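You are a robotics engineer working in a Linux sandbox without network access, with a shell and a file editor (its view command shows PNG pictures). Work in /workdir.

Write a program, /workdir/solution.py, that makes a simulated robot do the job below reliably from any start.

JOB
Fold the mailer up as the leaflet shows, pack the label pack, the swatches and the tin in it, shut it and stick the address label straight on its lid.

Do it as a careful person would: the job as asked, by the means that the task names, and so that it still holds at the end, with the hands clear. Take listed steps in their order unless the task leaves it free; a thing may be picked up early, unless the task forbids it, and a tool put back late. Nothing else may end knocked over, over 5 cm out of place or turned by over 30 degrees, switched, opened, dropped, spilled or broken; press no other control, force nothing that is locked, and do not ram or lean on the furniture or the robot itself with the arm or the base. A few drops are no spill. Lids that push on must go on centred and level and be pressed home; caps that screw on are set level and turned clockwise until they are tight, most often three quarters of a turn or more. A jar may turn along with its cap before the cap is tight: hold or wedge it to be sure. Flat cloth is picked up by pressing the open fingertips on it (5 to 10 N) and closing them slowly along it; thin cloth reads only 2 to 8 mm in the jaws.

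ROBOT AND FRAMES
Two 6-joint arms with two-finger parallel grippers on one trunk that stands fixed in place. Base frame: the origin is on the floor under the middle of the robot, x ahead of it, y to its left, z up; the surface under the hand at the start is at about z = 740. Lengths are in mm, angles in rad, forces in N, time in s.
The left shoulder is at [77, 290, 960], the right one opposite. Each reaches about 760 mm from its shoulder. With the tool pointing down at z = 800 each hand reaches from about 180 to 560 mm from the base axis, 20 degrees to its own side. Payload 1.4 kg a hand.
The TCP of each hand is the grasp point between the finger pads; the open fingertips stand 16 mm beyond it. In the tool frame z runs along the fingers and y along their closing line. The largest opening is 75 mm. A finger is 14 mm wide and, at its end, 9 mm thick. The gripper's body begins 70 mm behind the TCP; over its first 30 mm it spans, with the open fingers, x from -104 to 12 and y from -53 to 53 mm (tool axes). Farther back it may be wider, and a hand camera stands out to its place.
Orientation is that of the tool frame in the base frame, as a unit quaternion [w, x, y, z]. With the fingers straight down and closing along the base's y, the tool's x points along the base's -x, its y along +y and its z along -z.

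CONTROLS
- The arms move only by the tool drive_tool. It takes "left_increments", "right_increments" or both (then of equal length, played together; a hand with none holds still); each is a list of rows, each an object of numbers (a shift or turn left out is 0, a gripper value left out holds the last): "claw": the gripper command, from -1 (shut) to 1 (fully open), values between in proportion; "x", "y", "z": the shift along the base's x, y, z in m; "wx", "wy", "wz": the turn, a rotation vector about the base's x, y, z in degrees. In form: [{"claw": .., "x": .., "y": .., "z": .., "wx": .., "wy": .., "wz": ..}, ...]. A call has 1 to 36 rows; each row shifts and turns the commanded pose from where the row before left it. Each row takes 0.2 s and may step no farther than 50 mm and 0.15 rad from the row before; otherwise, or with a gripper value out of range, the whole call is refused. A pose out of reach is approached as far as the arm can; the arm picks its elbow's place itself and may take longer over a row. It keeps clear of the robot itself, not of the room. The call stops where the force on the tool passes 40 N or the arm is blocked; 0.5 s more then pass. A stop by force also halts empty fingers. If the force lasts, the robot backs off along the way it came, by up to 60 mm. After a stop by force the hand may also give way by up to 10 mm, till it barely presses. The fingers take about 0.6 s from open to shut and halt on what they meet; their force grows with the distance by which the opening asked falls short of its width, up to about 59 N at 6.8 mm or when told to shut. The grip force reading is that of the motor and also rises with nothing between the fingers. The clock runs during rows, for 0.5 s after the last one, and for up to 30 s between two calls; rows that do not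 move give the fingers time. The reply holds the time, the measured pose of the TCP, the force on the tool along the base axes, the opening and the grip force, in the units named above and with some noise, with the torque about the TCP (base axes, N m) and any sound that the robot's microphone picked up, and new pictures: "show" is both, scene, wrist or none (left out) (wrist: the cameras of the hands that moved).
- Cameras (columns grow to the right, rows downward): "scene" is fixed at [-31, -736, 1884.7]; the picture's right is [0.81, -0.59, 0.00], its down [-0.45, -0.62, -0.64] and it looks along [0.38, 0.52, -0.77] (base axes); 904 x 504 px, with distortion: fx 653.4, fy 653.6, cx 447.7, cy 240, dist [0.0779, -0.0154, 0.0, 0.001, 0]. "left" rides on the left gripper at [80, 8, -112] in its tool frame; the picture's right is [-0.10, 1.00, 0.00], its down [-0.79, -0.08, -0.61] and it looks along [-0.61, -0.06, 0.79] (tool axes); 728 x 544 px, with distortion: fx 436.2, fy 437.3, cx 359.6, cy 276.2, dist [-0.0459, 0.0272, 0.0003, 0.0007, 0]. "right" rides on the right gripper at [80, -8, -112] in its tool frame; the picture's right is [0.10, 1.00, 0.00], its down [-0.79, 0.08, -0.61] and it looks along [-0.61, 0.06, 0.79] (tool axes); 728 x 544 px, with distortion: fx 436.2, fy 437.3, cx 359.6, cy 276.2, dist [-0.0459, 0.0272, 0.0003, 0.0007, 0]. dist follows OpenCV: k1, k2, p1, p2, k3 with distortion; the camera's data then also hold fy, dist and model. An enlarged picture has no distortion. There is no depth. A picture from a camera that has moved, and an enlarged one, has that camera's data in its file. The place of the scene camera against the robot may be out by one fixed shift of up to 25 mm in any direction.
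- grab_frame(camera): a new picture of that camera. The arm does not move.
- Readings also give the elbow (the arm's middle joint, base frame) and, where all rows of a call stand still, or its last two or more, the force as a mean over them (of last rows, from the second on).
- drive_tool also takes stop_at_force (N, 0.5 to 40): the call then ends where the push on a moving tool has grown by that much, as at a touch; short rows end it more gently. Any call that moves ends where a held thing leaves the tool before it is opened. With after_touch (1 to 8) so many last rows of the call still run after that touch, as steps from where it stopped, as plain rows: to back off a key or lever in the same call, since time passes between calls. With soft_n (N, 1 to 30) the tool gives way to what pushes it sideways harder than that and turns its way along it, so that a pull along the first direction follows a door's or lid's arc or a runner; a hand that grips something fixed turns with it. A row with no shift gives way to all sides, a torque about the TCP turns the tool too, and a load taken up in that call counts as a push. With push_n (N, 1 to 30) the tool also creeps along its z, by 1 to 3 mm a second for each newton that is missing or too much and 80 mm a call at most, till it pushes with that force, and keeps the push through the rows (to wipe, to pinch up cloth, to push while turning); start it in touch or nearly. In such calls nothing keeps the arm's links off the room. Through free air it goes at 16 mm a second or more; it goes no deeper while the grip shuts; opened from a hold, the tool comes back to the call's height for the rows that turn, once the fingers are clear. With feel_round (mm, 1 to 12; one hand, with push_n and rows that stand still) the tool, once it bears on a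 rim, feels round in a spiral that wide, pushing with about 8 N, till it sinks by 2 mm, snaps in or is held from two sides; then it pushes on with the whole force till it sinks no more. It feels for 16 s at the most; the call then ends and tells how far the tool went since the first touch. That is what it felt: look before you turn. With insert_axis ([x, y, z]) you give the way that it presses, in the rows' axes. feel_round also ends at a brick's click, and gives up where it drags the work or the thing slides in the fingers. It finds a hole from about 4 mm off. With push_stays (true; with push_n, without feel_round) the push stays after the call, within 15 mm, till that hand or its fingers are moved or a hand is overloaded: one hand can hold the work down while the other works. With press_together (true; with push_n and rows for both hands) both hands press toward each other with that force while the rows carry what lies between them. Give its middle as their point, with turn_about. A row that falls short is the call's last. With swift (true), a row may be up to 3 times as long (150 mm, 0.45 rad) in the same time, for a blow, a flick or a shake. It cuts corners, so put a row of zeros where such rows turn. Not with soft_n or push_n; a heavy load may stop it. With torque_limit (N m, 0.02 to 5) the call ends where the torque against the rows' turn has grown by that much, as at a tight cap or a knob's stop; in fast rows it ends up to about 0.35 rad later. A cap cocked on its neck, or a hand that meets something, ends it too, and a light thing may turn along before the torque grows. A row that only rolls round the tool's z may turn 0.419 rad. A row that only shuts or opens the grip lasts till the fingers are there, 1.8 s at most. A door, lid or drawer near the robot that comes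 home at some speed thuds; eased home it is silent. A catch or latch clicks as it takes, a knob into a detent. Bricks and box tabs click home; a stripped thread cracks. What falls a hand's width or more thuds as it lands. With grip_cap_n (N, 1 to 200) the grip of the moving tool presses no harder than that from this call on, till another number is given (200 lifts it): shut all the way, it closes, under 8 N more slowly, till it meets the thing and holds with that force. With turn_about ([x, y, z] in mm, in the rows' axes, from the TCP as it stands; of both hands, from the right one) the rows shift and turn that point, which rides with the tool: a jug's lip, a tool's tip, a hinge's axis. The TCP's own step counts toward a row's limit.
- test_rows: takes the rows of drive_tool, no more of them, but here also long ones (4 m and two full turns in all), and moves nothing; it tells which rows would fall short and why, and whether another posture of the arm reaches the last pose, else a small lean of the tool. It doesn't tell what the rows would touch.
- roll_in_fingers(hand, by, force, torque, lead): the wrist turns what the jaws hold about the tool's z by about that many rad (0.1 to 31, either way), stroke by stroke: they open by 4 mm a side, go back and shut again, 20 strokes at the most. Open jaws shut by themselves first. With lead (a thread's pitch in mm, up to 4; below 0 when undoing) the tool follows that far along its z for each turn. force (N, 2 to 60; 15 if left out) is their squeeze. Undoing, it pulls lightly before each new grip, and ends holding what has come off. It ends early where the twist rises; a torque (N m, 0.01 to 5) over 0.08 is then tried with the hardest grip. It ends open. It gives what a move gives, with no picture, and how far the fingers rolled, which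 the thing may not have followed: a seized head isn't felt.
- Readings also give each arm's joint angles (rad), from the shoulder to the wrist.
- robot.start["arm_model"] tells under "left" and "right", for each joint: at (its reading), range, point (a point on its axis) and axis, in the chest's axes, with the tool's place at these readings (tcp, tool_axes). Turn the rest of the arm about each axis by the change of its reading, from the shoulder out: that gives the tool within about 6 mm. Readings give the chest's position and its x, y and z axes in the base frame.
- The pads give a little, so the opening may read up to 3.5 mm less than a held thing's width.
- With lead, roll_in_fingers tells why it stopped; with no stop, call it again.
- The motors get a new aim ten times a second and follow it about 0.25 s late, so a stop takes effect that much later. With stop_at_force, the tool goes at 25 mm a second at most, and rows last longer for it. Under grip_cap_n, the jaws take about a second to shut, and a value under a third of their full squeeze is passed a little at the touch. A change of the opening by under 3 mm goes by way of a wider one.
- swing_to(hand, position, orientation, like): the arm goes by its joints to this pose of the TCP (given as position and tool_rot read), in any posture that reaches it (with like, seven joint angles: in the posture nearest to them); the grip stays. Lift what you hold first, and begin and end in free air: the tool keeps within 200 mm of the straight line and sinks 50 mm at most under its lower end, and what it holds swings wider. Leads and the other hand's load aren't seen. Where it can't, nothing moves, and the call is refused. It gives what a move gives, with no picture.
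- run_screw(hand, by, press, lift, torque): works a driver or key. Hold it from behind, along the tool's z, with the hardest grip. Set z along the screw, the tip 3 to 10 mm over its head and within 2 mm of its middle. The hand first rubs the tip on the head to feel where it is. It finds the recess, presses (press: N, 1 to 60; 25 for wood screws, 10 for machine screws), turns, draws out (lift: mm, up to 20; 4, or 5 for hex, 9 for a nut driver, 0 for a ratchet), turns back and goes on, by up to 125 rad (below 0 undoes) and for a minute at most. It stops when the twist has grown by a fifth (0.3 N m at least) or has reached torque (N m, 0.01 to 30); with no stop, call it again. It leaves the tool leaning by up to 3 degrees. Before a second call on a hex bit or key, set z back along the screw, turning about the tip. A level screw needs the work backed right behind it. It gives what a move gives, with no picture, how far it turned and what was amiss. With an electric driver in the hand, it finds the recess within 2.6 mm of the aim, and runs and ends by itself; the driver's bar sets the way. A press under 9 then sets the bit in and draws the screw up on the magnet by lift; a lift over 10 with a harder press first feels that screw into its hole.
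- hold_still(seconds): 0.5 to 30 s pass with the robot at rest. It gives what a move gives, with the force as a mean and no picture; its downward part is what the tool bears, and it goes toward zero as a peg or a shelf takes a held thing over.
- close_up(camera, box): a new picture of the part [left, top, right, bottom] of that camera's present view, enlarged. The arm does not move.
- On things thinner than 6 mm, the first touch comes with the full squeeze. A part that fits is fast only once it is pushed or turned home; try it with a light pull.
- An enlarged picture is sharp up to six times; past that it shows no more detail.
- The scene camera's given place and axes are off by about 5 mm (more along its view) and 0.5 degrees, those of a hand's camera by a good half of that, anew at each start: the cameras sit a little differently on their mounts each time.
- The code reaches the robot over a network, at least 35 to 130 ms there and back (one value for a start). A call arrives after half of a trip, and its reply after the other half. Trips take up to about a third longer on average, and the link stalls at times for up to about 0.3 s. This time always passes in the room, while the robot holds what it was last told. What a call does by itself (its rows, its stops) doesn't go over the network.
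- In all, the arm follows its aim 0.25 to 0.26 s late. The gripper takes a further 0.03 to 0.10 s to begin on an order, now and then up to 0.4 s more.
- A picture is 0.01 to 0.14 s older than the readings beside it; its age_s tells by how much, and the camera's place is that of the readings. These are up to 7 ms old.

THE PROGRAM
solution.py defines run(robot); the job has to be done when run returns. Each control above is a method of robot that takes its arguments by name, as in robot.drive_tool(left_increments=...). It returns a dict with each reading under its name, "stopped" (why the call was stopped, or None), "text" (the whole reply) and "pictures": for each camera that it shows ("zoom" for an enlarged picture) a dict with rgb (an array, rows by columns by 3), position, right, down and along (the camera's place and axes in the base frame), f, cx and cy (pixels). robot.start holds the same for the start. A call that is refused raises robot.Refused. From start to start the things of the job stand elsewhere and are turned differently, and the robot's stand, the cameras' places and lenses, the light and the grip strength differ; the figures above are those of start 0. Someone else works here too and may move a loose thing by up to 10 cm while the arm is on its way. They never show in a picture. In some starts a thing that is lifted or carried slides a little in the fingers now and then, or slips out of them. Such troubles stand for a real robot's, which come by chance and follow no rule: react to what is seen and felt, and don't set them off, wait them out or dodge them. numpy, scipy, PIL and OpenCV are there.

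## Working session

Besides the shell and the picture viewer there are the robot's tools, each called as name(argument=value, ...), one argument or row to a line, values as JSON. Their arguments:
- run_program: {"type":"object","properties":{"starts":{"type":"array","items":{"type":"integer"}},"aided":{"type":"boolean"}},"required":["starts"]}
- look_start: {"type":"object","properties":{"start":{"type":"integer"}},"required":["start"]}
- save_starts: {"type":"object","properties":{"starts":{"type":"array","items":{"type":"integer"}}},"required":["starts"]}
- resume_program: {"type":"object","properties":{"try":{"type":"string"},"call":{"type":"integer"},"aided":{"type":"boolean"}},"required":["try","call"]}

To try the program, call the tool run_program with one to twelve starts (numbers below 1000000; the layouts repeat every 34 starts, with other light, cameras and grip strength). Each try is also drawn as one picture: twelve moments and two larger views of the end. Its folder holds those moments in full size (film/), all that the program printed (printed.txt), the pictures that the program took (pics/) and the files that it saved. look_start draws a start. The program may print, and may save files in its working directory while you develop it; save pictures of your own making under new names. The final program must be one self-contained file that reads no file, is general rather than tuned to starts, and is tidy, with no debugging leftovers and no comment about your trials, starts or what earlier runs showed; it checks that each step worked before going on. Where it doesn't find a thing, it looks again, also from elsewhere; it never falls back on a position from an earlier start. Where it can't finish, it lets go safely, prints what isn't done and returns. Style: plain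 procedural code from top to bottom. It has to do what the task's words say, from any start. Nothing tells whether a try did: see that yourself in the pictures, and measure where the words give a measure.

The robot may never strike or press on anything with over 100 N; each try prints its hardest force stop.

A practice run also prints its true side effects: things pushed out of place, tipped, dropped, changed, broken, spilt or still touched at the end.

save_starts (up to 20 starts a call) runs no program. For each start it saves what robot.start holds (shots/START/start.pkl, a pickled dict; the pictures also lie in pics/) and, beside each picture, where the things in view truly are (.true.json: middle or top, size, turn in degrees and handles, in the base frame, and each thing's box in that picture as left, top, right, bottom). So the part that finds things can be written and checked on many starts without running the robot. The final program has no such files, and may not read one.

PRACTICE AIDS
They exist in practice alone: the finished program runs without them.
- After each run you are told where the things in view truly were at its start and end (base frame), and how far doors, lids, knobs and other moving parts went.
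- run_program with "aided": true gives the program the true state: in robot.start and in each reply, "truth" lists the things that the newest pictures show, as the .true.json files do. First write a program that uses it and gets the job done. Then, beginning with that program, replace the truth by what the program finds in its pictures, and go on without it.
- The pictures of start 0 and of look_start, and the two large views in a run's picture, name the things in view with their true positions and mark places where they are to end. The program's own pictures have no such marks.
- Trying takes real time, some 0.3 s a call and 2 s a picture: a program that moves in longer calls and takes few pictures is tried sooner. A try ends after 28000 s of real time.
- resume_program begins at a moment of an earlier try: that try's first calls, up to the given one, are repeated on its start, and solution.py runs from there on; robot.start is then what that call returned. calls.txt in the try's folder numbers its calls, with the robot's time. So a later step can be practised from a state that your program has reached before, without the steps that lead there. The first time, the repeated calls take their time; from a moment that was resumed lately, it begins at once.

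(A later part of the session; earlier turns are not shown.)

```bash
cd /workdir && cat src/b_vis.py src/c_act.py
```

```text
# ---------------------------------------------------------------- pictures

def camera_pose(picture):
    axes = np.array([picture["right"], picture["down"], picture["along"]]).T
    return frame(Rotation.from_matrix(axes).as_matrix(), picture["position"])


def project(picture, camera, points):
    local = (points - camera[:3, 3]) @ camera[:3, :3]
    depth = np.maximum(local[..., 2], 1e-3)
    x, y = np.clip(local[..., 0] / depth, -3, 3), np.clip(local[..., 1] / depth, -3, 3)
    if "dist" in picture:
        k1, k2, p1, p2, k3 = picture["dist"]
        r = np.minimum(x * x + y * y, 1.5)
        gain = 1 + k1 * r + k2 * r ** 2 + k3 * r ** 3
        x, y = (x * gain + 2 * p1 * x * y + p2 * (r + 2 * x * x),
                y * gain + p1 * (r + 2 * y * y) + 2 * p2 * x * y)
    return np.stack([picture["f"] * x + picture["cx"],
                     picture.get("fy", picture["f"]) * y + picture["cy"]], -1)


def sample(image, pixels, outside=np.nan):
    pixels = pixels.astype(np.float32)
    return cv2.remap(image, pixels[..., 0], pixels[..., 1], cv2.INTER_LINEAR,
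                     borderMode=cv2.BORDER_CONSTANT, borderValue=(outside,) * 3)


def yellowness(rgb):
    rgb = rgb.astype(np.float32)
    return np.minimum(rgb[..., 0], rgb[..., 1] * 1.15) - rgb[..., 2]


def gripper_blocks(opening):
    """Convex blocks that hold the fingers and the plate that carries them, in the tool's frame."""
    finger = [(7, 16, 3), (-7, 16, 3), (7, -12, 8.5), (-32, -12, 8.5), (7, -35, 15), (-52, -35, 15)]
    root = [(7, -35, 15), (-52, -35, 15), (7, -64, 23), (-104, -55, 23), (-104, -64, 23)]
    blocks = [np.array([(x, side * (opening / 2 + t), z) for x, z, thick in part for t in (0, thick)])
              for side in (-1, 1) for part in (finger, root)]
    half = max(47, opening / 2 + 23)
    return blocks + [np.array([(x, y, z) for x in (-104, 10) for y in (-half, half) for z in (-58, -90)])]


def own_fingers(picture, lens, opening, margin=7):
    mask = np.zeros(picture["rgb"].shape[:2], np.uint8)
    for block in gripper_blocks(opening):
        outline = cv2.convexHull(np.round(project(picture, lens, block)).astype(np.int32))
        cv2.fillConvexPoly(mask, outline, 1)
    return cv2.dilate(mask, np.ones((2 * margin + 1,) * 2, np.uint8)) > 0


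def lens_of(arm, error=None):
    error = arm.error if error is None else error
    return frame(rotation(error[12:15]), error[15:18]) @ arm.lens


def hand_view(job, arm):
    picture = job.robot.grab_frame(camera=arm.name)["pictures"][arm.name]
    lens = lens_of(arm)
    return SimpleNamespace(picture=picture, camera=arm.pose @ lens, arm=arm,
                           joints=arm.joints.copy(), lag=arm.lag.copy(),
                           hidden=own_fingers(picture, lens, arm.width))


# ---------------------------------------------------------------- the blank

# Half of the outline. The mailer's x runs along its long side, its y toward the lid.
HALF_OUTLINE = [
    (0, -110.8), (5, -112.2), (9, -116.2), (11, -121.6), (95, -121.6), (95, -119.8), (124.6, -117.5),
    (149.3, -103.7), (149.3, -66), (145.4, -62.2), (95.5, -62.2), (95.5, -59), (98.3, -59), (103, -60.2),
    (161.3, -60.2), (161.3, -56), (168, -55.8), (228.2, -53), (228.2, -42), (231, -40), (231, -22),
    (228.2, -20), (228.2, 20), (231, 22), (231, 40), (228.2, 42), (228.2, 53), (168, 55.8), (161.3, 56),
    (161.3, 60.2), (103, 60.2), (98.3, 59), (95.5, 59), (95.5, 62.2), (145.4, 62.2), (149.3, 66),
    (149.3, 103.7), (124.6, 117.5), (95, 119.8), (95, 121.8), (87.3, 121.8), (87.3, 124.6), (95, 125.6),
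    (104, 129.6), (114, 136.7), (122, 146.2), (132, 159.3), (140.4, 172.6), (140.4, 210.6), (87.3, 229.4),
    (87.3, 236.2), (82.2, 236.2), (82.2, 271.3), (80.5, 278.3), (75.5, 286.3), (68, 290.8), (60, 292.6)]
OUTLINE = np.array(HALF_OUTLINE + [(-x, y) for x, y in HALF_OUTLINE[:0:-1]], float)
SLOTS = [np.array([(x - 2.3, y - 12.3), (x - 2.3, y + 12.3), (x + 2.3, y + 12.3), (x + 2.3, y - 12.3)])
         for x in (-91.3, 91.3) for y in (-30.9, 30.9)]


def edge_points(polygons, height, step=4):
    points, directions = [], []
    for polygon in polygons:
        for a, b in zip(polygon, np.roll(polygon, -1, 0)):
            length = np.linalg.norm(b - a)
            if length > 7:
                for t in np.linspace(2.5 / length, 1 - 2.5 / length, max(1, int(length / step))):
                    points.append([*(a + (b - a) * t), height])
                    directions.append([*((b - a) / length), 0])
    return np.array(points), np.array(directions)


BLANK_EDGE = edge_points([OUTLINE] + SLOTS, CARD)


def find_edges(view, score, camera, points, directions, reach, least=25):
    """For model points on an edge, the nearby place in the picture where the score drops across it."""
    pixels = project(view.picture, camera, points)
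    along = project(view.picture, camera, points + directions * 0.5) - pixels
    along /= np.linalg.norm(along, axis=1)[:, None] + 1e-9
    normals = np.c_[-along[:, 1], along[:, 0]]
    offsets = np.arange(-reach - 1, reach + 1.01, 0.5)
    values = sample(score, pixels[:, None] + normals[:, None] * offsets[None, :, None])
    drops, offsets = np.nan_to_num(values[:, :-4] - values[:, 4:]), offsets[2:-2]
    best = np.argmax(np.minimum(drops, 1.8 * least) * (1 - 0.5 * np.abs(offsets) / reach) + drops * 0.05, 1)
    weights = (np.abs(offsets - offsets[best][:, None]) <= 2.1) * np.maximum(drops, 0) ** 2
    found = pixels + normals * ((weights * offsets).sum(1) / (weights.sum(1) + 1e-9))[:, None]
    visible = np.isfinite(values[:, values.shape[1] // 2])
    return found, normals, visible & (drops[np.arange(len(best)), best] > least), visible


def card_score(view):
    score = cv2.GaussianBlur(yellowness(view.picture["rgb"]), (0, 0), 0.7)
    score[view.hidden] = np.nan
    return score


def see_blank(view, blank, reaches=(40, 30, 20, 12, 8, 5, 3, 3)):
    """Fit the flat blank's outline in one picture. Gives the camera's pose in the blank's frame,
    the weight of that fit, and the share of the outline in view that was found."""
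    points, directions = BLANK_EDGE
    score, camera = card_score(view), inverse(blank) @ view.camera
    sizes = np.array([0.1] * 3 + [1e-4] * 3)

    def nudged(change):
        return camera @ frame(rotation(change[3:]), change[:3])

    for reach in reaches:
        found, normals, good, visible = find_edges(view, score, camera, points, directions, reach)
        if good.sum() < 40:
            return camera, np.zeros((6, 6)), 0.0
        for _ in range(3):
            pixels = project(view.picture, camera, points[good])
            miss = ((found[good] - pixels) * normals[good]).sum(1)
            slope = np.stack([((project(view.picture, nudged(change), points[good]) - pixels)
                               * normals[good]).sum(1) for change in np.diag(sizes)], 1) / sizes
            trust = 1 / (1 + (5 * miss / reach) ** 2)
            weight = slope.T @ (slope * trust[:, None])
            damping = np.diag([1e-2] * 3 + [1e3] * 3) * reach
            camera = nudged(np.linalg.solve(weight + damping, slope.T @ (trust * miss)))
    return camera, weight, (np.abs(miss) < 1).sum() / visible.sum()


def note_blank(job, view):
    """Keep a hand's view of the blank for the calibration."""
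    camera, weight, share = see_blank(view, job.box)
    if share < 0.5:
        return False
    spread = np.linalg.inv(weight + 1e-6 * np.eye(6)) + np.diag([0.5] * 3 + [0.002] * 3) ** 2
    job.sightings.append(SimpleNamespace(arm=view.arm, joints=view.joints, lag=view.lag, camera=camera,
                                         root=np.linalg.cholesky(np.linalg.inv(spread)).T,
                                         placing=len(job.placings) - 1))
    return True


def calibrate(job):
    """Fit both arms' errors and the blank's places to all sightings so far."""
    def misses(values):
        errors = dict(zip(HANDS, values[:36].reshape(2, 18) * ERROR_SPREAD))
        places = values[36:].reshape(-1, 3)
        result = [values[:36], (places - np.array(job.placings)).ravel() / 50]
        for seen in job.sightings:
            error = errors[seen.arm.name]
            model = true_pose(seen.arm, seen.joints, seen.lag, error) @ lens_of(seen.arm, error)
            gap = inverse(flat(*places[seen.placing]) @ seen.camera) @ model
            result.append(seen.root @ np.r_[gap[:3, 3], rotation_vector(gap[:3, :3])])
        return np.concatenate(result)

    guess = np.r_[np.ravel([arm.error / ERROR_SPREAD for arm in job.arms]), np.ravel(job.placings)]
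    fit = least_squares(misses, guess, max_nfev=5, x_scale=1.0)
    job.placings = list(fit.x[36:].reshape(-1, 3))
    job.box = flat(*job.placings[-1])
    for arm, error in zip(job.arms, fit.x[:36].reshape(2, 18)):
        arm.error = error * ERROR_SPREAD
        arm.pose = true_pose(arm, arm.joints, arm.lag)
        arm.goal = true_pose(arm, arm.aim, arm.lag)
    return np.sqrt(np.mean(fit.fun[36 + 3 * len(job.placings):] ** 2))


# ---------------------------------------------------------------- holding and folding

def rest_pose(arm):
    return hand((300, arm.side * 330, 930), -arm.side * 20)


def go_above(job, arm, pose, opening=None, height=60):
    """Bring a hand through free air to just over a pose."""
    if opening is not None:
        arm.opening = opening
    swing(job, arm, shift(z=height) @ pose)


def press_down(job, force, *pairs, within=None):
    """Set fingertips gently on the card or the table and keep pressing: press_down(job, force, arm, pose, ...)."""
    pairs = list(zip(pairs[0::2], pairs[1::2]))
    move(job, *(item for arm, pose in pairs for item in (
        arm, [shift(z=22) @ pose, point(shift(z=8) @ pose, speed=40)])), within=within)
    move(job, *(item for arm, pose in pairs for item in (
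        arm, [point(pose, speed=20), point(pose, push=-min(3, force / 2) * Z), point(pose, push=-force * Z)])))


def let_up(job, arm, height=70):
    move(job, arm, [point(arm.goal, push=arm.push / 3), point(arm.goal), shift(z=height) @ arm.goal])


def room_of(arm, path):
    """How far the joints stay from their limits, and the elbow from straight, along a path."""
    poses = [getattr(way, "pose", way) for way in path]
    joints, room = posture(arm, poses[0]), np.inf
    for pose in poses:
        joints, short = solve(arm, pose, joints)
        spare = np.minimum(joints - arm.limits[:, 0] - [0, 0, 0.6, 0, 0, 0], arm.limits[:, 1] - joints)
        room = min(room, spare.min() if short < 1 else -0.7 - short / 100)
    return room


def within_reach(arm, make_path, leans=(0, 10, 20, 28, 36)):
    """The path for the least of these leans that leaves the joints enough room."""
    paths = [make_path(lean) for lean in leans]
    return paths[int(np.argmax([min(room_of(arm, path), 0.2) for path in paths]))]


def wrist_heading(arm, place):
    """The heading of the hand at a place when its wrist is not rolled."""
    away = np.asarray(place)[:2] - arm.points[0][:2]
    return np.degrees(np.arctan2(away[1], away[0]))


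def reaching(arm, place, going=np.zeros(3)):
    """A hand that points down at a place, leaning toward its shoulder as far as its reach asks.
    If it is to slide that way, it also leans so that the fingertips trail the wrist."""
    away = np.r_[np.asarray(place)[:2] - arm.points[0][:2], 0]
    inward, sideways = -unit(away), np.cross(Z, unit(away))
    lean = max(np.interp(np.linalg.norm(away), [440, 520, 590, 660], [0.01, 15, 30, 44]), 18 * going @ inward)
    return hand(place, wrist_heading(arm, place), inward * lean + sideways * 8 * (going @ sideways))


def on_table(pose, opening=0.0, height=0.0):
    """The pose raised or lowered till the lowest corner of the fingertips is at this height."""
    corners = carry(pose, [(x, y * (opening / 2 + 6.5), TIP) for x in (-7, 7) for y in (-1, 1)])
    return shift(z=TABLE + height - corners[:, 2].min()) @ pose


def slide_blank(job, move_by, turn_by, force=10, speed=75, radius=118):
    """One stroke of two fingertips that press on the flat blank. The card follows only in part."""
    middle = carry(job.box, (0, 25, 0))
    count = int(max(abs(turn_by) / 12, np.linalg.norm(move_by) / 40)) + 1
    starts, paths = [], []
    for arm in job.arms:
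        places = np.array([middle + np.r_[move_by, 0] * part
                           + carry(turn(Z, turn_by * (part - 0.5)), arm.side * radius * Y)
                           for part in np.arange(count + 1) / count])
        ways = [unit(step) for step in np.gradient(places, axis=0)]
        poses = [on_table(reaching(arm, place, way), 0, CARD + 1) for place, way in zip(places, ways)]
        starts += [arm, poses[0]]
        pushes = [force * (0.5 * way - Z) for way in ways]
        paths += [arm, [point(poses[0], push=(pushes[0] - force * Z) / 2), point(poses[0], push=pushes[0])]
                  + [point(pose, push=push) for pose, push in zip(poses[1:], pushes[1:])]
                  + [point(poses[-1], push=-force * Z), point(poses[-1], push=-force / 3 * Z), point(poses[-1]),
                     shift(z=50) @ poses[-1]]]
        arm.opening = 0
    swing(job, *(shift(z=50) @ item if k % 2 else item for k, item in enumerate(starts)))
    try:
        press_down(job, force, *starts)
        move(job, *paths, speed=speed)
    except Stopped:
        LOG('slide stopped',job.reply['text'][:80])
        move(job, *(item for arm in job.arms for item in (arm, shift(z=50) @ arm.goal)))


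def bring_blank(job, goal):
    for _ in range(7):
        turn_by = wrap(yaw_of(goal) - yaw_of(job.box))
        move_by = (carry(goal, (0, 25, 0)) - carry(job.box, (0, 25, 0)))[:2]
        if abs(turn_by) < 4 and np.linalg.norm(move_by) < 12:
            return
        slide_blank(job, move_by * 1.1, np.clip(turn_by / 0.68, -110, 110))
        look_at_blank(job)


# ---------------------------------------------------------------- the things to pack

def grasp_pose(arm, place, yaw):
    heading = wrist_heading(arm, place)
    if yaw is not None:
        heading += (yaw - heading + 90) % 180 - 90
    return hand((*place, TABLE + 5), heading)


def park(job, arm, place, yaw, spot):
    pose = grasp_pose(arm, place, yaw)
    go_above(job, arm, pose, 75, 70)
    move(job, arm, [shift(z=20) @ pose, point(pose, speed=50)], within=2.5, grip_cap_n=25)
    move(job, arm, point(pose, 0))
    goal = hand((*spot, TABLE + 6), wrist_heading(arm, spot))
    move(job, arm, [shift(z=60) @ pose, shift(z=60) @ goal, shift(z=15) @ goal, point(goal, speed=40)], speed=200)
    move(job, arm, [point(goal, 75), point(goal), shift(z=70) @ goal], speed=200)
```

```bash
cd /workdir && cat src/d_fold.py src/dev.py src/x10.py src/x1.py src/z_wrap.py; cat mk lg last; ls tools
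```

```text
# ---------------------------------------------------------------- folding

CREASE = 0.03
OUTER, TOP, INNER = 63.0, 6.8, 60.1


def arm_at(job, side):
    """The arm on that side of the mailer, when its front wall faces the robot."""
    return job.arms[side > 0]


def direction(out, angle):
    return np.asarray(out, float) * np.cos(np.radians(angle)) + Z * np.sin(np.radians(angle))


def toward_robot(job, along):
    return along * (1 if (job.box[:3, :3] @ along)[0] < 0 else -1)


def placed(job, pose, opening=None, push=(0, 0, 0), speed=None):
    """A waypoint given in the mailer's frame."""
    return point(job.box @ pose, opening, job.box[:3, :3] @ np.asarray(push, float), speed)


def spring(length, angle, rest=0.0):
    """The torque with which a crease of this length resists being folded on from its rest."""
    return CREASE * length * min(angle - rest, 7 + 0.44 * (angle - min(rest, 0)))


def hold_down(job, arm, place, heading, lean, opening=75, force=20):
    pose = job.box @ hand(place, heading, lean)
    pose = on_table(pose, opening, CARD + 1)
    go_above(job, arm, pose, opening, 90)
    press_down(job, force, arm, pose)


def hold_base(job, side):
    hold_down(job, arm_at(job, side), (side * 54, 24, 0), 90 + side * 90, side * 30 * X, 42, 22)


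def pinch_up(job, arm, edge, out, heading, span=66, angle=35, force=22):
    """Raise a flap that lies flat: one finger presses behind its crease, the other takes its edge."""
    out, across = np.asarray(out, float), np.cross(out, Z)
    inner = -np.sign(hand((0, 0, 0), heading)[:3, 1] @ out)

    def plan(lean):
        pose = hand(edge - out * span / 2, heading, toward_robot(job, across) * lean)
        pose = on_table(job.box @ turn(across, -3, edge) @ pose, span + 10, 1)
        pivot = carry(pose, (0, inner * (span / 2 + 3), TIP))
        return [pose, turn(job.box[:3, :3] @ across, angle + 3, pivot) @ pose]

    pose = within_reach(arm, plan)[0]
    go_above(job, arm, pose, min(75, span + 10), 70)
    move(job, arm, [shift(z=25) @ pose, point(shift(z=9) @ pose, speed=40)], within=2, grip_cap_n=13)
    move(job, arm, [point(pose, speed=18), point(pose, push=-3 * Z), point(pose, push=-12 * Z)])
    arm.touch = np.array([0, inner * span / 2, TIP])
    move(job, arm, [point(pose, push=-12 * Z), point(pose, 0, push=-12 * Z)])
    arm.touch = np.array([0, inner * (arm.width / 2 + 6), TIP])
    raised = turn(job.box[:3, :3] @ across, angle, carry(pose, arm.touch)) @ pose
    move(job, arm, [point(pose, push=-force * Z), point(raised, push=-force * Z)], speed=150)

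    move(job, arm, [point(raised, 75, push=-7 * Z), point(raised), shift(z=70) @ raised], grip_cap_n=200)
    arm.touch = TIP * Z


def approach_edge(job, arm, pose, out, opening):
    """Come down beside a raised flap's edge without touching the table."""
    before = shift(*job.box[:3, :3] @ out * 12) @ pose
    go_above(job, arm, before, opening, 70)
    move(job, arm, point(shift(z=12) @ before, speed=80), within=2)
    move(job, arm, point(before, speed=25), within=2)


def lay_over(job, arm, hinge, out, size, heading, start, end, binding=0.0, lean=30):
    """Take a raised flap by its edge with the shut fingers and lay it over, so that it springs back upright.
    Past 135 degrees it may take `binding` newtons more for each degree."""
    length, width = size
    out, across = np.asarray(out, float), np.cross(out, Z)
    axis = direction(out, 90 - lean)
    lifting = np.linspace(start, 95 - lean, 5) if start < 85 - lean else np.array([start - 8])
    angles = np.r_[lifting, np.linspace(lifting[-1], end, 7)[1:]]

    def plan(aside):
        upright = turn(across, -lean) @ hand((0, 0, 0), heading, toward_robot(job, across) * aside)
        corners = carry(upright, [(x, y, TIP) for x in (-7, 7) for y in (-6.5, 6.5)])
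        rim = corners[np.argsort(corners @ direction(out, 180 - lean))[2:]].mean(0)
        bite = min(13, (length * np.sin(np.radians(start)) - 5 - rim[2] + corners[:, 2].min()) / axis[2])
        path = []
        for angle in angles:
            along, normal = direction(out, angle), direction(out, angle + 90)
            depth = np.interp(angle, [min(start, 40), 75 - lean, 95 - lean, 125 - lean], [bite, bite - 3.5, bite - 3, 12])
            place = along * length - axis * depth if angle < 90 - lean else along * (length - depth)
            corner = rim if angle < 90 else corners[np.argmax(corners @ normal)]
            pose = shift(*(hinge + place - normal * CARD / 2 - corner + across * (corner @ across))) @ upright
            push = spring(width, max(angle, start), start) / (length - 12) + binding * max(0, angle - 135)
            path.append(placed(job, pose, push=normal * push))
        return path

    def reached():
        corners = carry(inverse(job.box) @ arm.pose, [(x, y, TIP) for x in (-7, 7) for y in (-6.5, 6.5)]) - hinge
        return np.degrees(np.arctan2(corners[:, 2], corners @ out)
                          + CARD / 2 / np.hypot(corners[:, 2], corners @ out)).max()

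    path = within_reach(arm, plan)
    approach_edge(job, arm, path[0].pose, out, 0)
    move(job, arm, path[:-6], speed=50)

    move(job, arm, path[-6:], speed=70)
    MARK(job,f'over{reached():.0f}',arm)
    for _ in range(4):
        if reached() > end - 2 or np.linalg.norm(arm.force) > 27:
            break
        move(job, arm, point(arm.goal, push=arm.push + 3.5 * unit(arm.push)))
        MARK(job,f'more{reached():.0f}',arm)
    away = shift(*job.box[:3, :3] @ out * 20 + Z * 70) @ path[-5].pose
    move(job, arm, [point(way.pose, push=way.push / 3) for way in path[:-6:-1]] + [away])


def raise_front(job):
    left, right = job.arms
    for _ in range(4):
        if job.angles["front"] > 17:
            break
        pinch_up(job, right, np.array([-50, -121.6, 0]), -Y, 0)
        observe(job)
    for end in (160, 163, 165):
        swing(job, right, rest_pose(right))
        hold_down(job, left, (-45, 26, 0), -90, 36 * Y, force=22)
        lay_over(job, right, np.array([62, -59, CARD / 2]), -Y, (62.6, 190), 0, job.angles["front"], end, 0.35)
        let_up(job, left)
        swing(job, right, rest_pose(right))
        observe(job)
        if job.angles["front"] > 84:
            break


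def grip_front(job, arm, side):
    """Hold the front wall upright, and the mailer on the table by it."""
    def grip(angle):
        return job.box @ panel_pose("front", {"front": angle}) @ inverse(
            panel_pose("front", {"front": 90})) @ hand((side * 45, -59, 38), 90 + side * 90, side * 28 * X)

    pose = grip(job.angles["front"])
    go_above(job, arm, pose, 45, 70)
    move(job, arm, point(pose, speed=60), within=2.5)
    move(job, arm, point(pose, 0), grip_cap_n=200)
    move(job, arm, [grip(89), point(grip(89), push=-5 * Z), point(grip(89), push=-10 * Z)])


def let_go(job, arm, opening=40):
    move(job, arm, [point(arm.goal, push=arm.push / 3), point(arm.goal)])
    move(job, arm, [point(arm.goal, opening), point(arm.goal), shift(z=75) @ arm.goal], grip_cap_n=200)


def carry_box(job, goal):
    """Take the upright front wall between the fingers and slide the mailer to another place."""
    arm = job.arms[0]
    turn_by = wrap(yaw_of(goal) - yaw_of(job.box))
    grip = inverse(goal) @ within_reach(arm, lambda lean: [
        place @ hand((-30, -59, 40), 0, -lean * X) for place in (job.box, goal)])[1]
    go_above(job, arm, job.box @ grip, 45, 70)
    move(job, arm, point(job.box @ grip, speed=60), within=2.5)
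    move(job, arm, point(job.box @ grip, 0), grip_cap_n=200)
    start, end = carry(job.box, (0, 25, 0)), carry(goal, (0, 25, 0))
    places = [flat(*(start + (end - start) * part)[:2], yaw_of(job.box) + turn_by * part) @ shift(y=-25)
              for part in np.linspace(0, 1, 7)[1:]]
    move(job, arm, [shift(z=1) @ place @ grip for place in places], within=3)
    move(job, arm, [point(goal @ grip, 40), point(goal @ grip), shift(z=70) @ goal @ grip])
    job.box = goal
    observe(job)


def prefold_back_ear(job, side):
    arm, other, name = arm_at(job, side), arm_at(job, -side), ("back ear", side)
    swing(job, other, rest_pose(other))
    for _ in range(4):
        if job.angles[name] > 19:
            break
        pinch_up(job, arm, np.array([side * 149.3, 85, 0]), side * X, 90, span=60)
        observe(job)
    swing(job, arm, rest_pose(arm))
    hold_base(job, -side)
    lay_over(job, arm, np.array([side * 95, 85, CARD / 2]), side * X, (54.3, 58), 90, job.angles[name], 165)
    let_up(job, other)
    observe(job)


def prefold_front_ear(job, side):
    """Push the ear round its upright crease with one finger, then squeeze it against the wall."""
    arm, other = arm_at(job, side), arm_at(job, -side)
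    start = job.angles["front ear", side]

    def way(angle, radius, opening):
        along = np.array([side * np.cos(np.radians(angle)), np.sin(np.radians(angle)), 0])
        edge = np.array([side * 95, -59, 16]) + along * radius
        middle = edge + side * 7 * X - Y * (opening / 2 + np.interp(angle, [60, 120], [10, -1]))
        return placed(job, hand(middle, 90 + side * 90, side * 41 * X), opening)

    path = [way(min(start, 0) - 35, 45, 0), way(min(start, 0), 37, 0), way(0, 42, 0), way(30, 41, 0), way(50, 39, 0),
            way(52, 38, 20), way(54, 38, 40), way(56, 38, 60), way(80, 38, 60), way(105, 37, 60), way(130, 36, 60)]
    squeezed = hand((side * 72, -57, 16), 90 + side * 90, side * 41 * X)
    grip_front(job, other, -side)
    go_above(job, arm, path[0].pose, 0, 80)
    move(job, arm, point(path[0].pose, speed=70), within=3)
    move(job, arm, path[1:5], speed=70)
    MARK(job,'50',arm)
    move(job, arm, path[5:], speed=70)
    MARK(job,'130',arm)
    move(job, arm, [placed(job, shift(y=-8) @ squeezed, 44), placed(job, shift(y=-2) @ squeezed, 28),
                    placed(job, squeezed, 14), placed(job, squeezed, 6), placed(job, squeezed)])
    MARK(job,'squeezed',arm)
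    move(job, arm, [placed(job, shift(y=-2) @ squeezed, 28), path[-1], path[-2], path[-3], path[-4],
                    shift(z=80) @ path[-4].pose])
    let_go(job, other)
    observe(job)


def raise_back(job, side):
    """Swing the back wall up by its ear and keep hold of it."""
    arm, other = arm_at(job, side), arm_at(job, -side)

    def way(angle, lean, push=(0, 0, 0)):
        place = carry(panel_pose("back", {"back": angle}), (side * 95, 103, 45))
        return placed(job, hand(place, 90, -lean * Y, (0, 0, TIP - 9)), push=push)

    def plan(lean):
        return [way(angle, np.interp(angle, [0, 90], [lean, 42])) for angle in (0, 20, 40, 60, 75, 91)]

    path = within_reach(arm, plan)
    hold_base(job, -side)
    go_above(job, arm, path[0].pose, 45, 70)
    move(job, arm, point(path[0].pose, speed=60), within=2)
    move(job, arm, point(path[0].pose, 0), grip_cap_n=10)
    MARK(job,'gripped',arm)
    for step, push in zip(path[1:], [(0, -2, 0), (0, -3, -2), (0, -3, -4), (0, -2, -6), (0, 0, -8)]):
        step.push = job.box[:3, :3] @ push
    move(job, arm, path[1:4], speed=70)
    MARK(job,'60',arm)
    let_up(job, other, 90)
    swing(job, other, rest_pose(other))
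    move(job, arm, path[4:], speed=70)
    observe(job)


def roll_side(job, side):
    """Lift a side flap by its edge, roll it over the ears and squeeze it till its tabs take."""
    arm, out = arm_at(job, side), side * X
    start = job.angles["top", side] + job.angles["inner", side]
    bite = INNER * np.sin(np.radians(start)) - 6

    def way(outer, inner, opening, lean):
        total = outer + inner
        hinge = (98.3 * out + CARD / 2 * Z + OUTER * direction(out, outer)
                 + TOP * direction(out, outer + inner / 2))
        depth = np.interp(total, [65, 110], [bite, 18])
        tip = hinge + direction(out, total) * INNER - Z * depth if total < 90 else (
            hinge + direction(out, total) * (INNER - depth))
        tip = tip + direction(out, total - 90) * CARD / 2 + out * np.interp(total, [160, 200], [6.5, 0])
        return placed(job, hand(tip + out * opening / 2, 90, -lean * Y), opening)

    stages = [(0, start, 75), (8, 35, 75), (26, 50, 75), (50, 56, 75), (72, 60, 75), (90, 68, 75), (94, 95, 75),
              (93, 125, 75), (92, 148, 75), (91, 150, 62), (90, 152, 50), (90, 155, 38), (90, 162, 26), (90, 172, 16),
              (90, 180, 0)]
    path = within_reach(arm, lambda lean: [way(*stage, lean) for stage in stages], (27, 33))
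    approach_edge(job, arm, path[0].pose, out, 75)
    for a,b in((0,3),(3,6),(6,9),(9,14)):
        move(job, arm, path[a:b], speed=70, grip_cap_n=200)
        MARK(job,stages[b-1],arm)
    move(job, arm, [path[-1], path[-1].pose])
    MARK(job,'squeezed',arm)
    move(job, arm, point(path[-1].pose, push=-8 * Z))
    observe(job)


import pickle, time, glob, os
np.set_printoptions(suppress=True, linewidth=220, precision=1)
class Spy:
    def __init__(s, robot, n=0):
        s.r=robot; s.n=n; s.start=robot.start; s.Refused=robot.Refused; s.truth={}; s.last=None; s.t=0; s.pic=0; s.seen=[]; s.fresh=False
    def __getattr__(s, k):
        f=getattr(s.r,k)
        def g(**kw):
            s.n+=1; r=f(**kw); s.last=r; s.t=r.get('time',s.t); s.pic+=bool(r.get('pictures'))
            if r.get('truth') and r.get('pictures'): s.truth={**s.truth,**{t['name'].replace('mailer ',''):t for t in r['truth']}}; s.seen=[t['name'].replace('mailer ','') for t in r['truth']]; s.fresh=True
            for l in r['text'].split('\n'):
                if any(w in l for w in('click','thud','sound','crack','heard','short')) and not l.startswith('truth'): LOG('   ~',l[:200])
            return r
        return g
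SPY=None; DRY=False
def LOG(*a):
    with open('log.txt','a') as f: print(f'[{SPY.n} {SPY.t:.0f}s]',*a,file=f)
SHORT={'front wall':'F','back wall':'B','lid':'L','tuck flap':'T'}
for s_,c_ in(('left','l'),('right','r')):
    for n_,k_ in(('front ear','fe'),('back ear','be'),('outer wall','O'),('wall top','P'),('inner wall','I'),('lid wing','W')): SHORT[s_+' '+n_]=c_+k_
def ANG(job=None):
    t=SPY.truth; o=' '.join(f"{k}{'=' if n in SPY.seen else '~'}{t[n]['now']:.0f}" for n,k in SHORT.items() if n in t and abs(t[n]['now'])>0.6)
    if 'mailer' in t: o+=f" box={[int(x) for x in t['mailer']['centre']]},{t['mailer']['yaw']:.0f},t{t['mailer']['tilt']}"
    return o
def ST(job,tag,*arms):
    o=''
    for a in arms:
        I=inverse(job.box); p=carry(I@a.pose,TIP*Z); o+=f' {a.name[0]}:tip{p} err{p-carry(I@a.goal,TIP*Z)} F{I[:3,:3]@a.force} w{a.width:.0f}'
    LOG(tag,o,ANG() if getattr(SPY,'fresh',0) is True else ''); SPY.fresh=False
def SNAP(job,tag,cams=('scene',),at=(0,40,30),size=260):
    for c in cams:
        if c=='scene':
            p=job.scene; C=camera_pose(p); P=carry(job.box,at); uv=project(p,C,P); w=size*p['f']/np.linalg.norm(P-C[:3,3])
            b=[max(0,int(uv[0]-w)),max(0,int(uv[1]-w*.56)),min(903,int(uv[0]+w)),min(503,int(uv[1]+w*.56))]
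            im=SPY.close_up(camera='scene',box=b)['pictures']['zoom']['rgb']
        else: im=SPY.grab_frame(camera=c)['pictures'][c]['rgb']
        im=im[:,:,::-1].copy(); cv2.putText(im,f'{SPY.n} {tag}',(5,28),0,1,(0,0,255),2); cv2.imwrite(f's{SPY.n:04d}_{tag}_{c}.jpg',im)
def SAVE(job,tag):
    r=job.robot; job.robot=None; rp=job.reply; job.reply=None
    pickle.dump((job,SPY.n),open(f'ck_{tag}.pkl','wb')); job.robot=r; job.reply=rp; LOG('CHECKPOINT',tag,'call',SPY.n)
def LOAD(robot,path):
    global SPY
    job,n=pickle.load(open(path,'rb')); SPY=job.robot=Spy(robot,n)
    for a in job.arms: a.__dict__.setdefault('touch',TIP*Z); a.friction=FRICTION.copy()
    return job
def NEW(robot):
    global SPY
    SPY=Spy(robot)
    job=SimpleNamespace(robot=SPY,arms=[make_arm(robot.start,n) for n in HANDS],sightings=[],placings=[],sounds=0,scene=robot.start['pictures']['scene'])
    take_readings(job,robot.start)
    return job
def TRUE(job):
    t=SPY.truth; m=t['mailer']; P=[];Q=[]
    loc={'front wall':(0,-59),'back wall':(0,59),'left outer wall':(-98.3,0),'right outer wall':(98.3,0)}
    return flat(*m['centre'][:2],m['yaw'])
def SEE(job,*arms):
    job.placings.append(np.array([*job.box[:2,3],yaw_of(job.box)]))
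    ok=[note_blank(job,hand_view(job,a)) for a in arms]
    if not DRY: LOG('see',ok,calibrate(job),job.placings[-1],ANG())
_tr=take_readings
def take_readings(job,reply):
    _tr(job,reply)
    with open('rec.pkl','ab') as f:
        for a in job.arms:
            if hasattr(a,'command') and a.name+'_moment' in reply: pickle.dump((SPY.n,a.name,a.command.copy(),a.aim.copy(),a.joints.copy(),a.lag.copy(),a.push.copy(),a.force.copy(),np.array(reply[a.name+'_moment']),a.pose.copy()),f)
def RESUME(robot,path,n,box=None):
    job=LOAD(robot,path); SPY.n=n
    if not DRY:
        take_readings(job,robot.start)
        for a in job.arms: a.push=np.zeros(3); take_over(job,a); a.opening=a.width
    if box: job.box=flat(*box)
    return job
def TBOX(job,off=(0,4,0.5)):
    m=SPY.truth.get('mailer')
    if m and not DRY: job.box=flat(m['centre'][0]+off[0],m['centre'][1]+off[1],m['yaw']+off[2])
    return job.box

TN={'front':'front wall','back':'back wall','lid':'lid','tuck':'tuck flap'}
for s_,w_ in((-1,'left'),(1,'right')):
    for k_,n_ in(('front ear','front ear'),('back ear','back ear'),('outer','outer wall'),('top','wall top'),('inner','inner wall'),('wing','lid wing')): TN[k_,s_]=w_+' '+n_
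def TSTATE(job):
    if not hasattr(job,'angles'): job.angles={k:0. for k in TN}
    for k,n in TN.items():
        if n in SPY.truth: job.angles[k]=SPY.truth[n]['now']
    TBOX(job)
MARKS=True; PICS=()
def MARK(job,tag,*arms):
    if not MARKS: return
    if PICS: SNAP(job,str(tag).replace(' ',''),[a.name if c=='hand' else c for c in PICS for a in arms[:1]])
    else: SPY.grab_frame(camera='scene')
    ST(job,tag,*arms)
def tobserve(job):
    SPY.grab_frame(camera='scene'); LOG('==>',ANG()); TSTATE(job); SPY.fresh=False
    if DRY:
        for k in job.angles:
            if job.angles[k]==0: job.angles[k]=22. if k=='front' or k[0]=='back ear' else -38. if k[0]=='front ear' else 9.
observe=tobserve
def look_at_blank(job):
    tobserve(job)
    if DRY: job.box=flat(CX,-40,0)
CX=400
def run(robot):
    job=RESUME(robot,'/workdir/runs/010_start7/ck_cal.pkl',37); L,R=job.arms
    observe(job)
    bring_blank(job,flat(CX,-40,0))
    swing(job,L,rest_pose(L))
    if DRY: job.angles['front']=0
    raise_front(job)
    swing(job,L,rest_pose(L))
    carry_box(job,flat(370,-25,-97))
    SAVE(job,'a')
    for side in(1,-1):
        swing(job,L,rest_pose(L),R,rest_pose(R))
        for i in range(3):
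            pinch_up(job,arm_at(job,side),np.array([side*228.2,0,0]),side*X,90,span=66,angle=40); observe(job)
            if job.angles['top',side]+job.angles['inner',side]>17: break
    for side in(1,-1):
        if DRY: job.angles['back ear',side]=0
        prefold_back_ear(job,side)
    SAVE(job,'b')
    for side in(1,-1):
        swing(job,L,rest_pose(L),R,rest_pose(R))
        prefold_front_ear(job,side)
    SAVE(job,'c')
    swing(job,L,rest_pose(L),R,rest_pose(R))
    raise_back(job,-1)
    roll_side(job,1)
    let_go(job,L)
    roll_side(job,-1)
    SAVE(job,'d')
def run(robot):
    job=NEW(robot); L,R=job.arms
    m=[t for t in robot.start['truth'] if t['name']=='mailer'][0]
    job.placings=[np.array([*m['centre'][:2],m['yaw']])]; job.box=flat(*job.placings[0])
    for a in job.arms: take_over(job,a)
    swing(job,R,hand((300,-420,930),0))
    for a in job.arms:
        s=a.side
        for p,hd,ln in [((330,130,860),-20,(0,0,0)),((400,130,800),-80,(0,25,0)),((330,10,810),10,(-25,0,0)),((430,60,830),-100,(-15,10,0)),((330,0,800),-40,(5,-10,0)),((300,200,840),30,(-15,20,0))]:
            swing(job,a,hand((p[0],s*p[1],p[2]),s*hd,(ln[0],s*ln[1],0)))
            ST(job,'pose',a); LOG(note_blank(job,hand_view(job,a)),(a.joints-a.aim)*1000)
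        swing(job,a,hand((300,s*330,900),-s*20))
    t=time.time();LOG('cal',calibrate(job),job.placings,time.time()-t)
    for a in job.arms: LOG(a.error/ERROR_SPREAD)
    SAVE(job,'cal')
    for a,u in((L,-60),(R,60)):
        H=lambda z:job.box@hand((u,0,z),90-a.side*45,(-a.side*10,-10,0))
        move(job,a,point(H(40),0),speed=200); ST(job,'',a)
        move(job,a,H(10),within=0.7); ST(job,'trim',a)
        for z in(6,4,2,0,-3,-6,-12,-20,-30):
            move(job,a,H(z)); ST(job,z,a); LOG('      ',(a.command-a.joints)*1000)
        move(job,a,[H(60),hand((300,a.side*330,900),-a.side*20)],speed=200)

_run=run
def run(robot):
    import traceback
    try: _run(robot)
    except Exception as e:
        LOG('EXC',repr(e)[:200],[(f.name,f.line[:50]) for f in traceback.extract_tb(e.__traceback__)[1:4]])
        if DRY: raise
        SPY.grab_frame(camera='scene'); LOG(ANG())
#!/bin/bash
cd /workdir; (cat src/[a-w]_*.py 2>/dev/null; cat src/dev.py src/$1; echo; cat src/z_wrap.py) > solution.py
#!/bin/bash
cd /workdir; cut -c1-${1:-200} $(./last)/log.txt; rm -f v/a.png; python3 tools/sheet.py ${2:-3} 2>/dev/null
#!/bin/bash
ls -d /workdir/runs/*/ | sort | tail -1
a1.py
a2.py
a3.py
a4.py
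a5.py
a6.py
dry.py
geo.py
geo2.py
lay.py
opt.py
outline.py
overview.py
reach.py
rec.py
sheet.py
top.py
```

```bash
cd /workdir && ls runs/004_start7/pics/ runs/045_start7 | head -60; cat tools/geo2.py; cat tools/opt.py; cat tools/dry.py; cat tools/sheet.py
```

```text
runs/004_start7/pics/:
000_left.json
000_left.png
000_right.json
000_right.png
000_scene.json
000_scene.png
001_zoom.json
001_zoom.png
002_zoom.json
002_zoom.png
003_zoom.json
003_zoom.png
004_zoom.json
004_zoom.png
005_zoom.json
005_zoom.png
006_zoom.json
006_zoom.png
007_zoom.json
007_zoom.png
008_zoom.json
008_zoom.png
009_zoom.json
009_zoom.png

runs/045_start7:
calls.txt
ck_a.pkl
ck_b.pkl
ck_c.pkl
film
film.png
log.txt
pics
printed.txt
rec.pkl
solution.py
"""Offline geometry: import * ; arms L,R from start 7 model; clear(), view()."""
import sys,pickle,numpy as np,glob,itertools
from scipy.spatial import cKDTree
exec(''.join(open(f).read() for f in sorted(glob.glob('/workdir/src/[ab]_*.py'))))
np.set_printoptions(suppress=True,linewidth=200,precision=1)
st=pickle.load(open('/workdir/shots/7/start.pkl','rb')); L,R=[make_arm(st,h) for h in HANDS]; ARM={-1:L,1:R}
def _fill(o,step=4):
    g=np.mgrid[o[:,0].min():o[:,0].max()+.1:step,o[:,1].min():o[:,1].max()+.1:step].reshape(2,-1).T
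    p=[q for q in g if cv2.pointPolygonTest(o.astype(np.float32),tuple(map(float,q)),False)>=0]
    for a,b in zip(o,np.roll(o,-1,0)): p+=list(np.linspace(a,b,int(np.linalg.norm(a-b)/step)+2))
    return np.c_[np.array(p),np.full(len(p),1.5)]
FILL={n:_fill(p.outline) for n,p in PANELS.items()}
def card(B,ang,names=None): return {n:carry(B@panel_pose(n,ang),FILL[n]) for n in (names or PANELS)}
def blocks(w):
    f=[(7,16,6.5),(-7,16,6.5),(7,-12,8.5),(-32,-12,8.5),(7,-35,15),(-52,-35,15)];r=[(7,-35,15),(-52,-35,15),(7,-64,23),(-104,-55,23),(-104,-64,23)]
    return [np.array([(x,s*(w/2+t),z) for x,z,k in p for t in(0,k)]) for s in(-1,1) for p in(f,r)]+[np.array([(x,y,z) for x in(-104,10) for y in(-47,47) for z in(-60,-90)])]
_C={}
def tool_cloud(w):
    if w not in _C:
        P=np.vstack([np.linspace(b[i],b[j],9) for b in blocks(w) for i in range(len(b)) for j in range(i)]);_C[w]=np.unique(np.round(P),axis=0)
    return _C[w]
def cloud(a,q,w):
    T,ax,pt=chain(a,q);c=tool_cloud(w);P=[np.c_[carry(T,c),np.zeros(len(c))]]
    def cap(p,q,r): P.append(np.c_[np.linspace(p,q,10),np.full(10,r)])
    cap(carry(T,[-44,0,-110]),carry(T,[-44,0,-175]),30);cap(carry(T,[0,0,-120]),carry(T,[80,0,-120]),8);cap(carry(T,[82,0,-120]),carry(T,[83,0,-120]),20)
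    wc=carry(T,[-44,0,-167]);o=unit(np.cross(ax[3],unit(pt[3]-wc)));o*=np.sign(o@(pt[4]-wc))
    cap(wc,wc+o*62,35);cap(wc,pt[3],38);cap(pt[3],pt[2]+Z*40,40);cap(pt[2],pt[1],42)
    return np.vstack(P)
def ik(a,T):
    best=None
    for k in(0,1.8,-1.8):
        s=posture(a,T); 
        if k: s[5]=k
        q,e=solve(a,T,s); mg=np.minimum(q-a.limits[:,0],a.limits[:,1]-q);mg[2]-=0.35
        r=(q,mg.min() if e<1 else -e,int(mg.argmin())+1)
        if best is None or r[1]>best[1]: best=r
        if e<1: break
    return best
def body(a,q,w,skip=25):
    C=cloud(a,q,w);T=chain(a,q)[0];return C[(C[:,:3]-T[:3,3])@T[:3,2]<16-skip]
def gap(C,pts): return (cKDTree(pts).query(C[:,:3])[0]-C[:,3]).min()
def gap2(A,B): A,B=A[::-1][:70].tolist()+A[::4].tolist(),B[::-1][:70].tolist()+B[::4].tolist();A,B=np.array(A),np.array(B);return (np.linalg.norm(A[:,None,:3]-B[None,:,:3],axis=2)-A[:,None,3]-B[None,:,3]).min()
def floor(C): return (C[:,2]-C[:,3]).min()-740
def plate(C): C=C[:-12];return (np.hypot(np.maximum(C[:,0]-140,0),np.maximum(C[:,2]-905,0))-C[:,3]).min()
def report(a,T,w,B=None,ang=None,skip=25):
    q,m,j=ik(a,T);C=body(a,q,w,skip);o=f'lim {m:.2f}(j{j}) floor {floor(C):.0f} plate {plate(C):.0f}'
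    if B is not None:
        d=sorted((round(gap(C,p)),str(n)) for n,p in card(B,ang).items());o+=' '+' '.join(f'{n}:{g}' for g,n in d[:3])
    return o
def view(rows,B,fn='/workdir/v/a.png',S=0.75,N=400):
    out=[]
    for hands,ang in rows:
        I=inverse(B);ims=[]
        for ax,sg,c in(((0,1),(1,-1),(.5,.55)),((1,2),(1,-1),(.5,.95)),((0,2),(1,-1),(.5,.95))):
            im=np.full((N,N,3),255,np.uint8);px=lambda P:(P[:,list(ax)]*sg*S+np.array(c)*N).astype(np.int32)
            for n,p in PANELS.items(): cv2.polylines(im,[px(carry(panel_pose(n,ang),np.c_[p.outline,np.full(len(p.outline),1.5)]))],True,(0,140,220),1,cv2.LINE_AA)
            for a,T,w in hands:
                q=ik(a,T)[0];col=(200,0,0) if a is L else (0,130,0)
                for b in blocks(w): cv2.polylines(im,[cv2.convexHull(px(carry(I@chain(a,q)[0],b)))],True,col,1,cv2.LINE_AA)
                C=cloud(a,q,w)[-70:][::3]
                for p,r in zip(px(carry(I,C[:,:3])),C[:,3]): cv2.circle(im,tuple(map(int,p)),int(r*S),col,1)
            ims.append(im)
        out.append(np.vstack(ims))
    cv2.imwrite(fn,np.hstack(out))
"""score(samples) -> worst margins; search(fn, x0, sd). sample=(B, angles, [(arm,T,w,touching panels)])"""
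exec(open('/workdir/tools/geo2.py').read().replace('[ab]_*','[a-c]_*'))
_LS={}
def ik2(a,T):
    q,e=solve(a,T,_LS.get(a.name,posture(a,T)))
    if e>1: q,e=solve(a,T,posture(a,T))
    if e<1: _LS[a.name]=q
    mg=np.minimum(q-a.limits[:,0],a.limits[:,1]-q); mg[2]=min(q[2]-a.limits[2,0]-0.3,a.limits[2,1]-q[2]-0.05)
    return q,(mg.min() if e<1 else -e/100),int(mg.argmin())+1
def score(samples,skip=22,verbose=False):
    W={}
    def put(k,v,i):
        if k not in W or v<W[k][0]: W[k]=(round(float(v),1),i)
    for i,(B,ang,hands) in enumerate(samples):
        Cs=[];cd=card(B,ang) if ang is not None else {}
        for a,T,w,*touch in hands:
            q,m,j=ik2(a,T);C=cloud(a,q,w);Cs.append(C);n=a.name[0]
            put(n+'lim',m*150,(i,j));Bd=C[(C[:,:3]-T[:3,3])@T[:3,2]<16-skip]
            put(n+'floor',floor(Bd)+5 if (Bd[:,2]-Bd[:,3]).min()<757 and False else floor(C[(C[:,:3]-T[:3,3])@T[:3,2]<-45])+3,i);put(n+'plate',plate(C),i)
            P=np.vstack([p for k,p in cd.items() if not(touch and k in touch[0]) and p[:,2].max()>748]+[np.zeros((1,3))])
            put(n+'card',gap(Bd,P)+8,i)
        if len(Cs)==2: put('hands',gap2(*Cs)-12,i)
    return W
def worst(W): v=np.array([min(x[0],40) for x in W.values()]);return -4*np.log(np.exp(-v/4).sum())
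def search(fn,x0,sd,n=300,seed=0):
    rng=np.random.default_rng(seed);x=np.array(x0,float);sd=np.array(sd,float);W=score(fn(*x));b=worst(W)
    for k in range(n):
        y=x+sd*rng.normal(size=len(x))*(rng.random(len(x))<0.45)*(1-0.8*k/n);S=fn(*y)
        if S is None: continue
        V=score(S)
        if worst(V)>b: x,W,b=y,V,worst(V)
    print(np.round(x),round(b,1),show(W));return x
def show(W): return ' '.join(f'{k}={v}@{i}' for k,(v,i) in sorted(W.items(),key=lambda t:t[1][0]) if v<35)
"""Kinematic dry run of solution.py: reach, joint limits, table and hand-hand clearance."""
import sys,pickle,json,os,copy,numpy as np
from scipy.spatial import cKDTree
s=int(sys.argv[1]) if len(sys.argv)>1 else 7
G={'__name__':'sol'};exec(compile(open('/workdir/solution.py').read(),'solution.py','exec'),G);globals().update({k:v for k,v in G.items() if not k.startswith('__')})
st=pickle.load(open(f'/workdir/shots/{s}/start.pkl','rb'))
st['truth']=json.load(open(f'/workdir/shots/{s}/pics/000_scene.true.json'))['things']
def cloud(a,q,w):
    T,ax,pt=chain(a,q);P=[]
    for b in gripper_blocks(w):
        for i in range(len(b)):
            for j in range(i): P.append(np.linspace(b[i],b[j],7))
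    P=[np.c_[carry(T,np.vstack(P)),np.zeros(sum(map(len,P)))]]
    def cap(p,q,r): P.append(np.c_[np.linspace(p,q,10),np.full(10,r)])
    cap(carry(T,[-44,0,-110]),carry(T,[-44,0,-175]),30);cap(carry(T,[0,0,-120]),carry(T,[80,0,-120]),8);cap(carry(T,[82,0,-120]),carry(T,[83,0,-120]),20)
    wc=carry(T,[-44,0,-167]);o=unit(np.cross(ax[3],unit(pt[3]-wc)));o*=np.sign(o@(pt[4]-wc))
    cap(wc,wc+o*62,35);cap(wc,pt[3],38);cap(pt[3],pt[2]+Z*40,40);cap(pt[2],pt[1],42)
    return np.vstack(P)
class Mock:
    class Refused(Exception): pass
    def __init__(m):
        m.start=st;m.a={h:make_arm(st,h) for h in HANDS};m.q={h:m.a[h].zero.copy() for h in HANDS};m.c={h:m.a[h].zero.copy() for h in HANDS};m.T={h:m.a[h].tool.copy() for h in HANDS};m.w={h:75. for h in HANDS};m.t=0;m.n=0;m.hist=[]
    def rep(m,**k):
        r={'stopped':None,'text':'','time':m.t,'pictures':{}}
        for h in HANDS:
            T=chain(m.a[h],m.q[h])[0];x,y,z,w=Rotation.from_matrix(T[:3,:3]).as_quat()
            r.update({h+'_position':list(T[:3,3]),h+'_tool_rot':[w,x,y,z],h+'_joint angles':list(np.insert(m.q[h],2,0)),h+'_width':m.w[h],h+'_wrist_force':[0,0,0],h+'_grasp_force':0})
        r.update(k);return r
    def sync(m):
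        job=G.get('DRYJOB')
        if job:
            for a in job.arms: m.q[a.name]=a.joints.copy();m.c[a.name]=a.command.copy();m.T[a.name]=chain(a,a.command)[0];m.w[a.name]=a.opening
            G['DRYJOB']=None
    def swing_to(m,hand,position,orientation): m.sync();m.T[hand]=chain(m.a[hand],m.q[hand])[0];return m.rep()
    def drive_tool(m,**k):
        import traceback;fn='/'.join(f.name for f in traceback.extract_stack() if f.name not in('<module>','run','move','send','g','drive_tool','swing'));m.sync();n=len(k.get('left_increments') or k.get('right_increments'));dm=999;zm=999;lim=''
        for i in range(n):
            for h in HANDS:
                if h+'_increments' in k:
                    r=k[h+'_increments'][i];T=m.T[h];m.T[h]=T=frame(rotation(np.radians([r['wx'],r['wy'],r['wz']]))@T[:3,:3],T[:3,3]+1000*np.array([r['x'],r['y'],r['z']]));m.w[h]=(r['claw']+1)*37.5
                    m.c[h],e=solve(m.a[h],T,m.c[h]);m.q[h]=np.clip(m.q[h],m.c[h]-FRICTION[1],m.c[h]+FRICTION[0])
                    mg=np.minimum(m.c[h]-m.a[h].limits[:,0],m.a[h].limits[:,1]-m.c[h]);mg[2]=min(m.c[h][2]-0.35,3.05-m.c[h][2])
                    if mg.min()<0.08: lim=f' LIMIT {h} j{mg.argmin()+1} {mg.min():.2f}'
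            m.t+=.2
            if i%2==0 or i==n-1:
                A,B=[cloud(m.a[h],m.q[h],m.w[h]) for h in HANDS]
                A2,B2=A[::3],B[::3];D=(np.linalg.norm(A2[:,None,:3]-B2[None,:,:3],axis=2)-A2[:,None,3]-B2[None,:,3]);d=D.min()
                if d<dm: dm=d;ij=np.unravel_index(D.argmin(),D.shape);wh=' '.join(str(np.round(carry(inverse(chain(m.a[h],m.q[h])[0]),C[k,:3])).astype(int)) for h,C,k in zip(HANDS,(A2,B2),ij))
                for h,C in zip(HANDS,(A,B)):
                    body=np.linalg.norm(C[:,:3]-chain(m.a[h],m.q[h])[0][:3,3],axis=1)>50
                    zm=min(zm,(C[body,2]-C[body,3]).min()-740)
                    pl=((C[:,0]-C[:,3]<140)&(C[:,2]-C[:,3]<905)&(C[:,2]+C[:,3]>850))[:-10]
                    if pl.any(): lim+=' PLATE'
        m.t+=.6
        if dm<24 or (zm<8 and 'pinch_up' not in fn) or lim: G['LOG'](f'!! {fn} hands {dm:.0f} {wh if dm<24 else str()} table {zm:.0f}{lim[:30]}')
        return m.rep()
    def hold_still(m,**k): return m.rep()
    def grab_frame(m,camera): return {'text':'','pictures':{camera:dict(st['pictures'][camera],rgb=st['pictures'][camera]['rgb']*0)}}
    def close_up(m,camera,box): return {'text':'','pictures':{'zoom':dict(st['pictures'][camera],rgb=st['pictures'][camera]['rgb']*0)}}
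os.makedirs('/tmp/dry',exist_ok=True);os.chdir('/tmp/dry');os.system('rm -f /tmp/dry/*')
_L=G['LOAD']
def L2(robot,path):
    job=_L(robot,path);G['DRYJOB']=job;robot.a={a.name:a for a in job.arms};robot.sync();return job
G['LOAD']=L2;G['DRY']=True;G['STIFFNESS']=STIFFNESS*1e6
m=Mock()
try: G['run'](m)
finally:
    os.system("grep '!!' log.txt | cut -c1-150 | tail -30; tail -1 log.txt | cut -c1-60");print('time',round(m.t))
import sys,glob,cv2,numpy as np,os
d=os.environ.get('D') or sorted(glob.glob('/workdir/runs/*/'))[-1]
pats=sys.argv[2:] or ['s0*.jpg','s1*.jpg'];cols=int(sys.argv[1]) if len(sys.argv)>1 else 3
fs=sorted(set(f for p in pats for f in glob.glob(os.path.join(d,p))));W=int(os.environ.get('W',1500))//cols;H=int(W*.66)
def fit(i):
    s=min(W/i.shape[1],H/i.shape[0]);i=cv2.resize(i,None,fx=s,fy=s,interpolation=cv2.INTER_AREA)[:H,:W];o=np.zeros((H,W,3),np.uint8);o[:i.shape[0],:i.shape[1]]=i;return o
ims=[fit(cv2.imread(f)) for f in fs]
while len(ims)%cols: ims.append(ims[0]*0)
cv2.imwrite('/workdir/v/a.png',np.vstack([np.hstack(ims[i:i+cols]) for i in range(0,len(ims),cols)]));print(len(fs))
```

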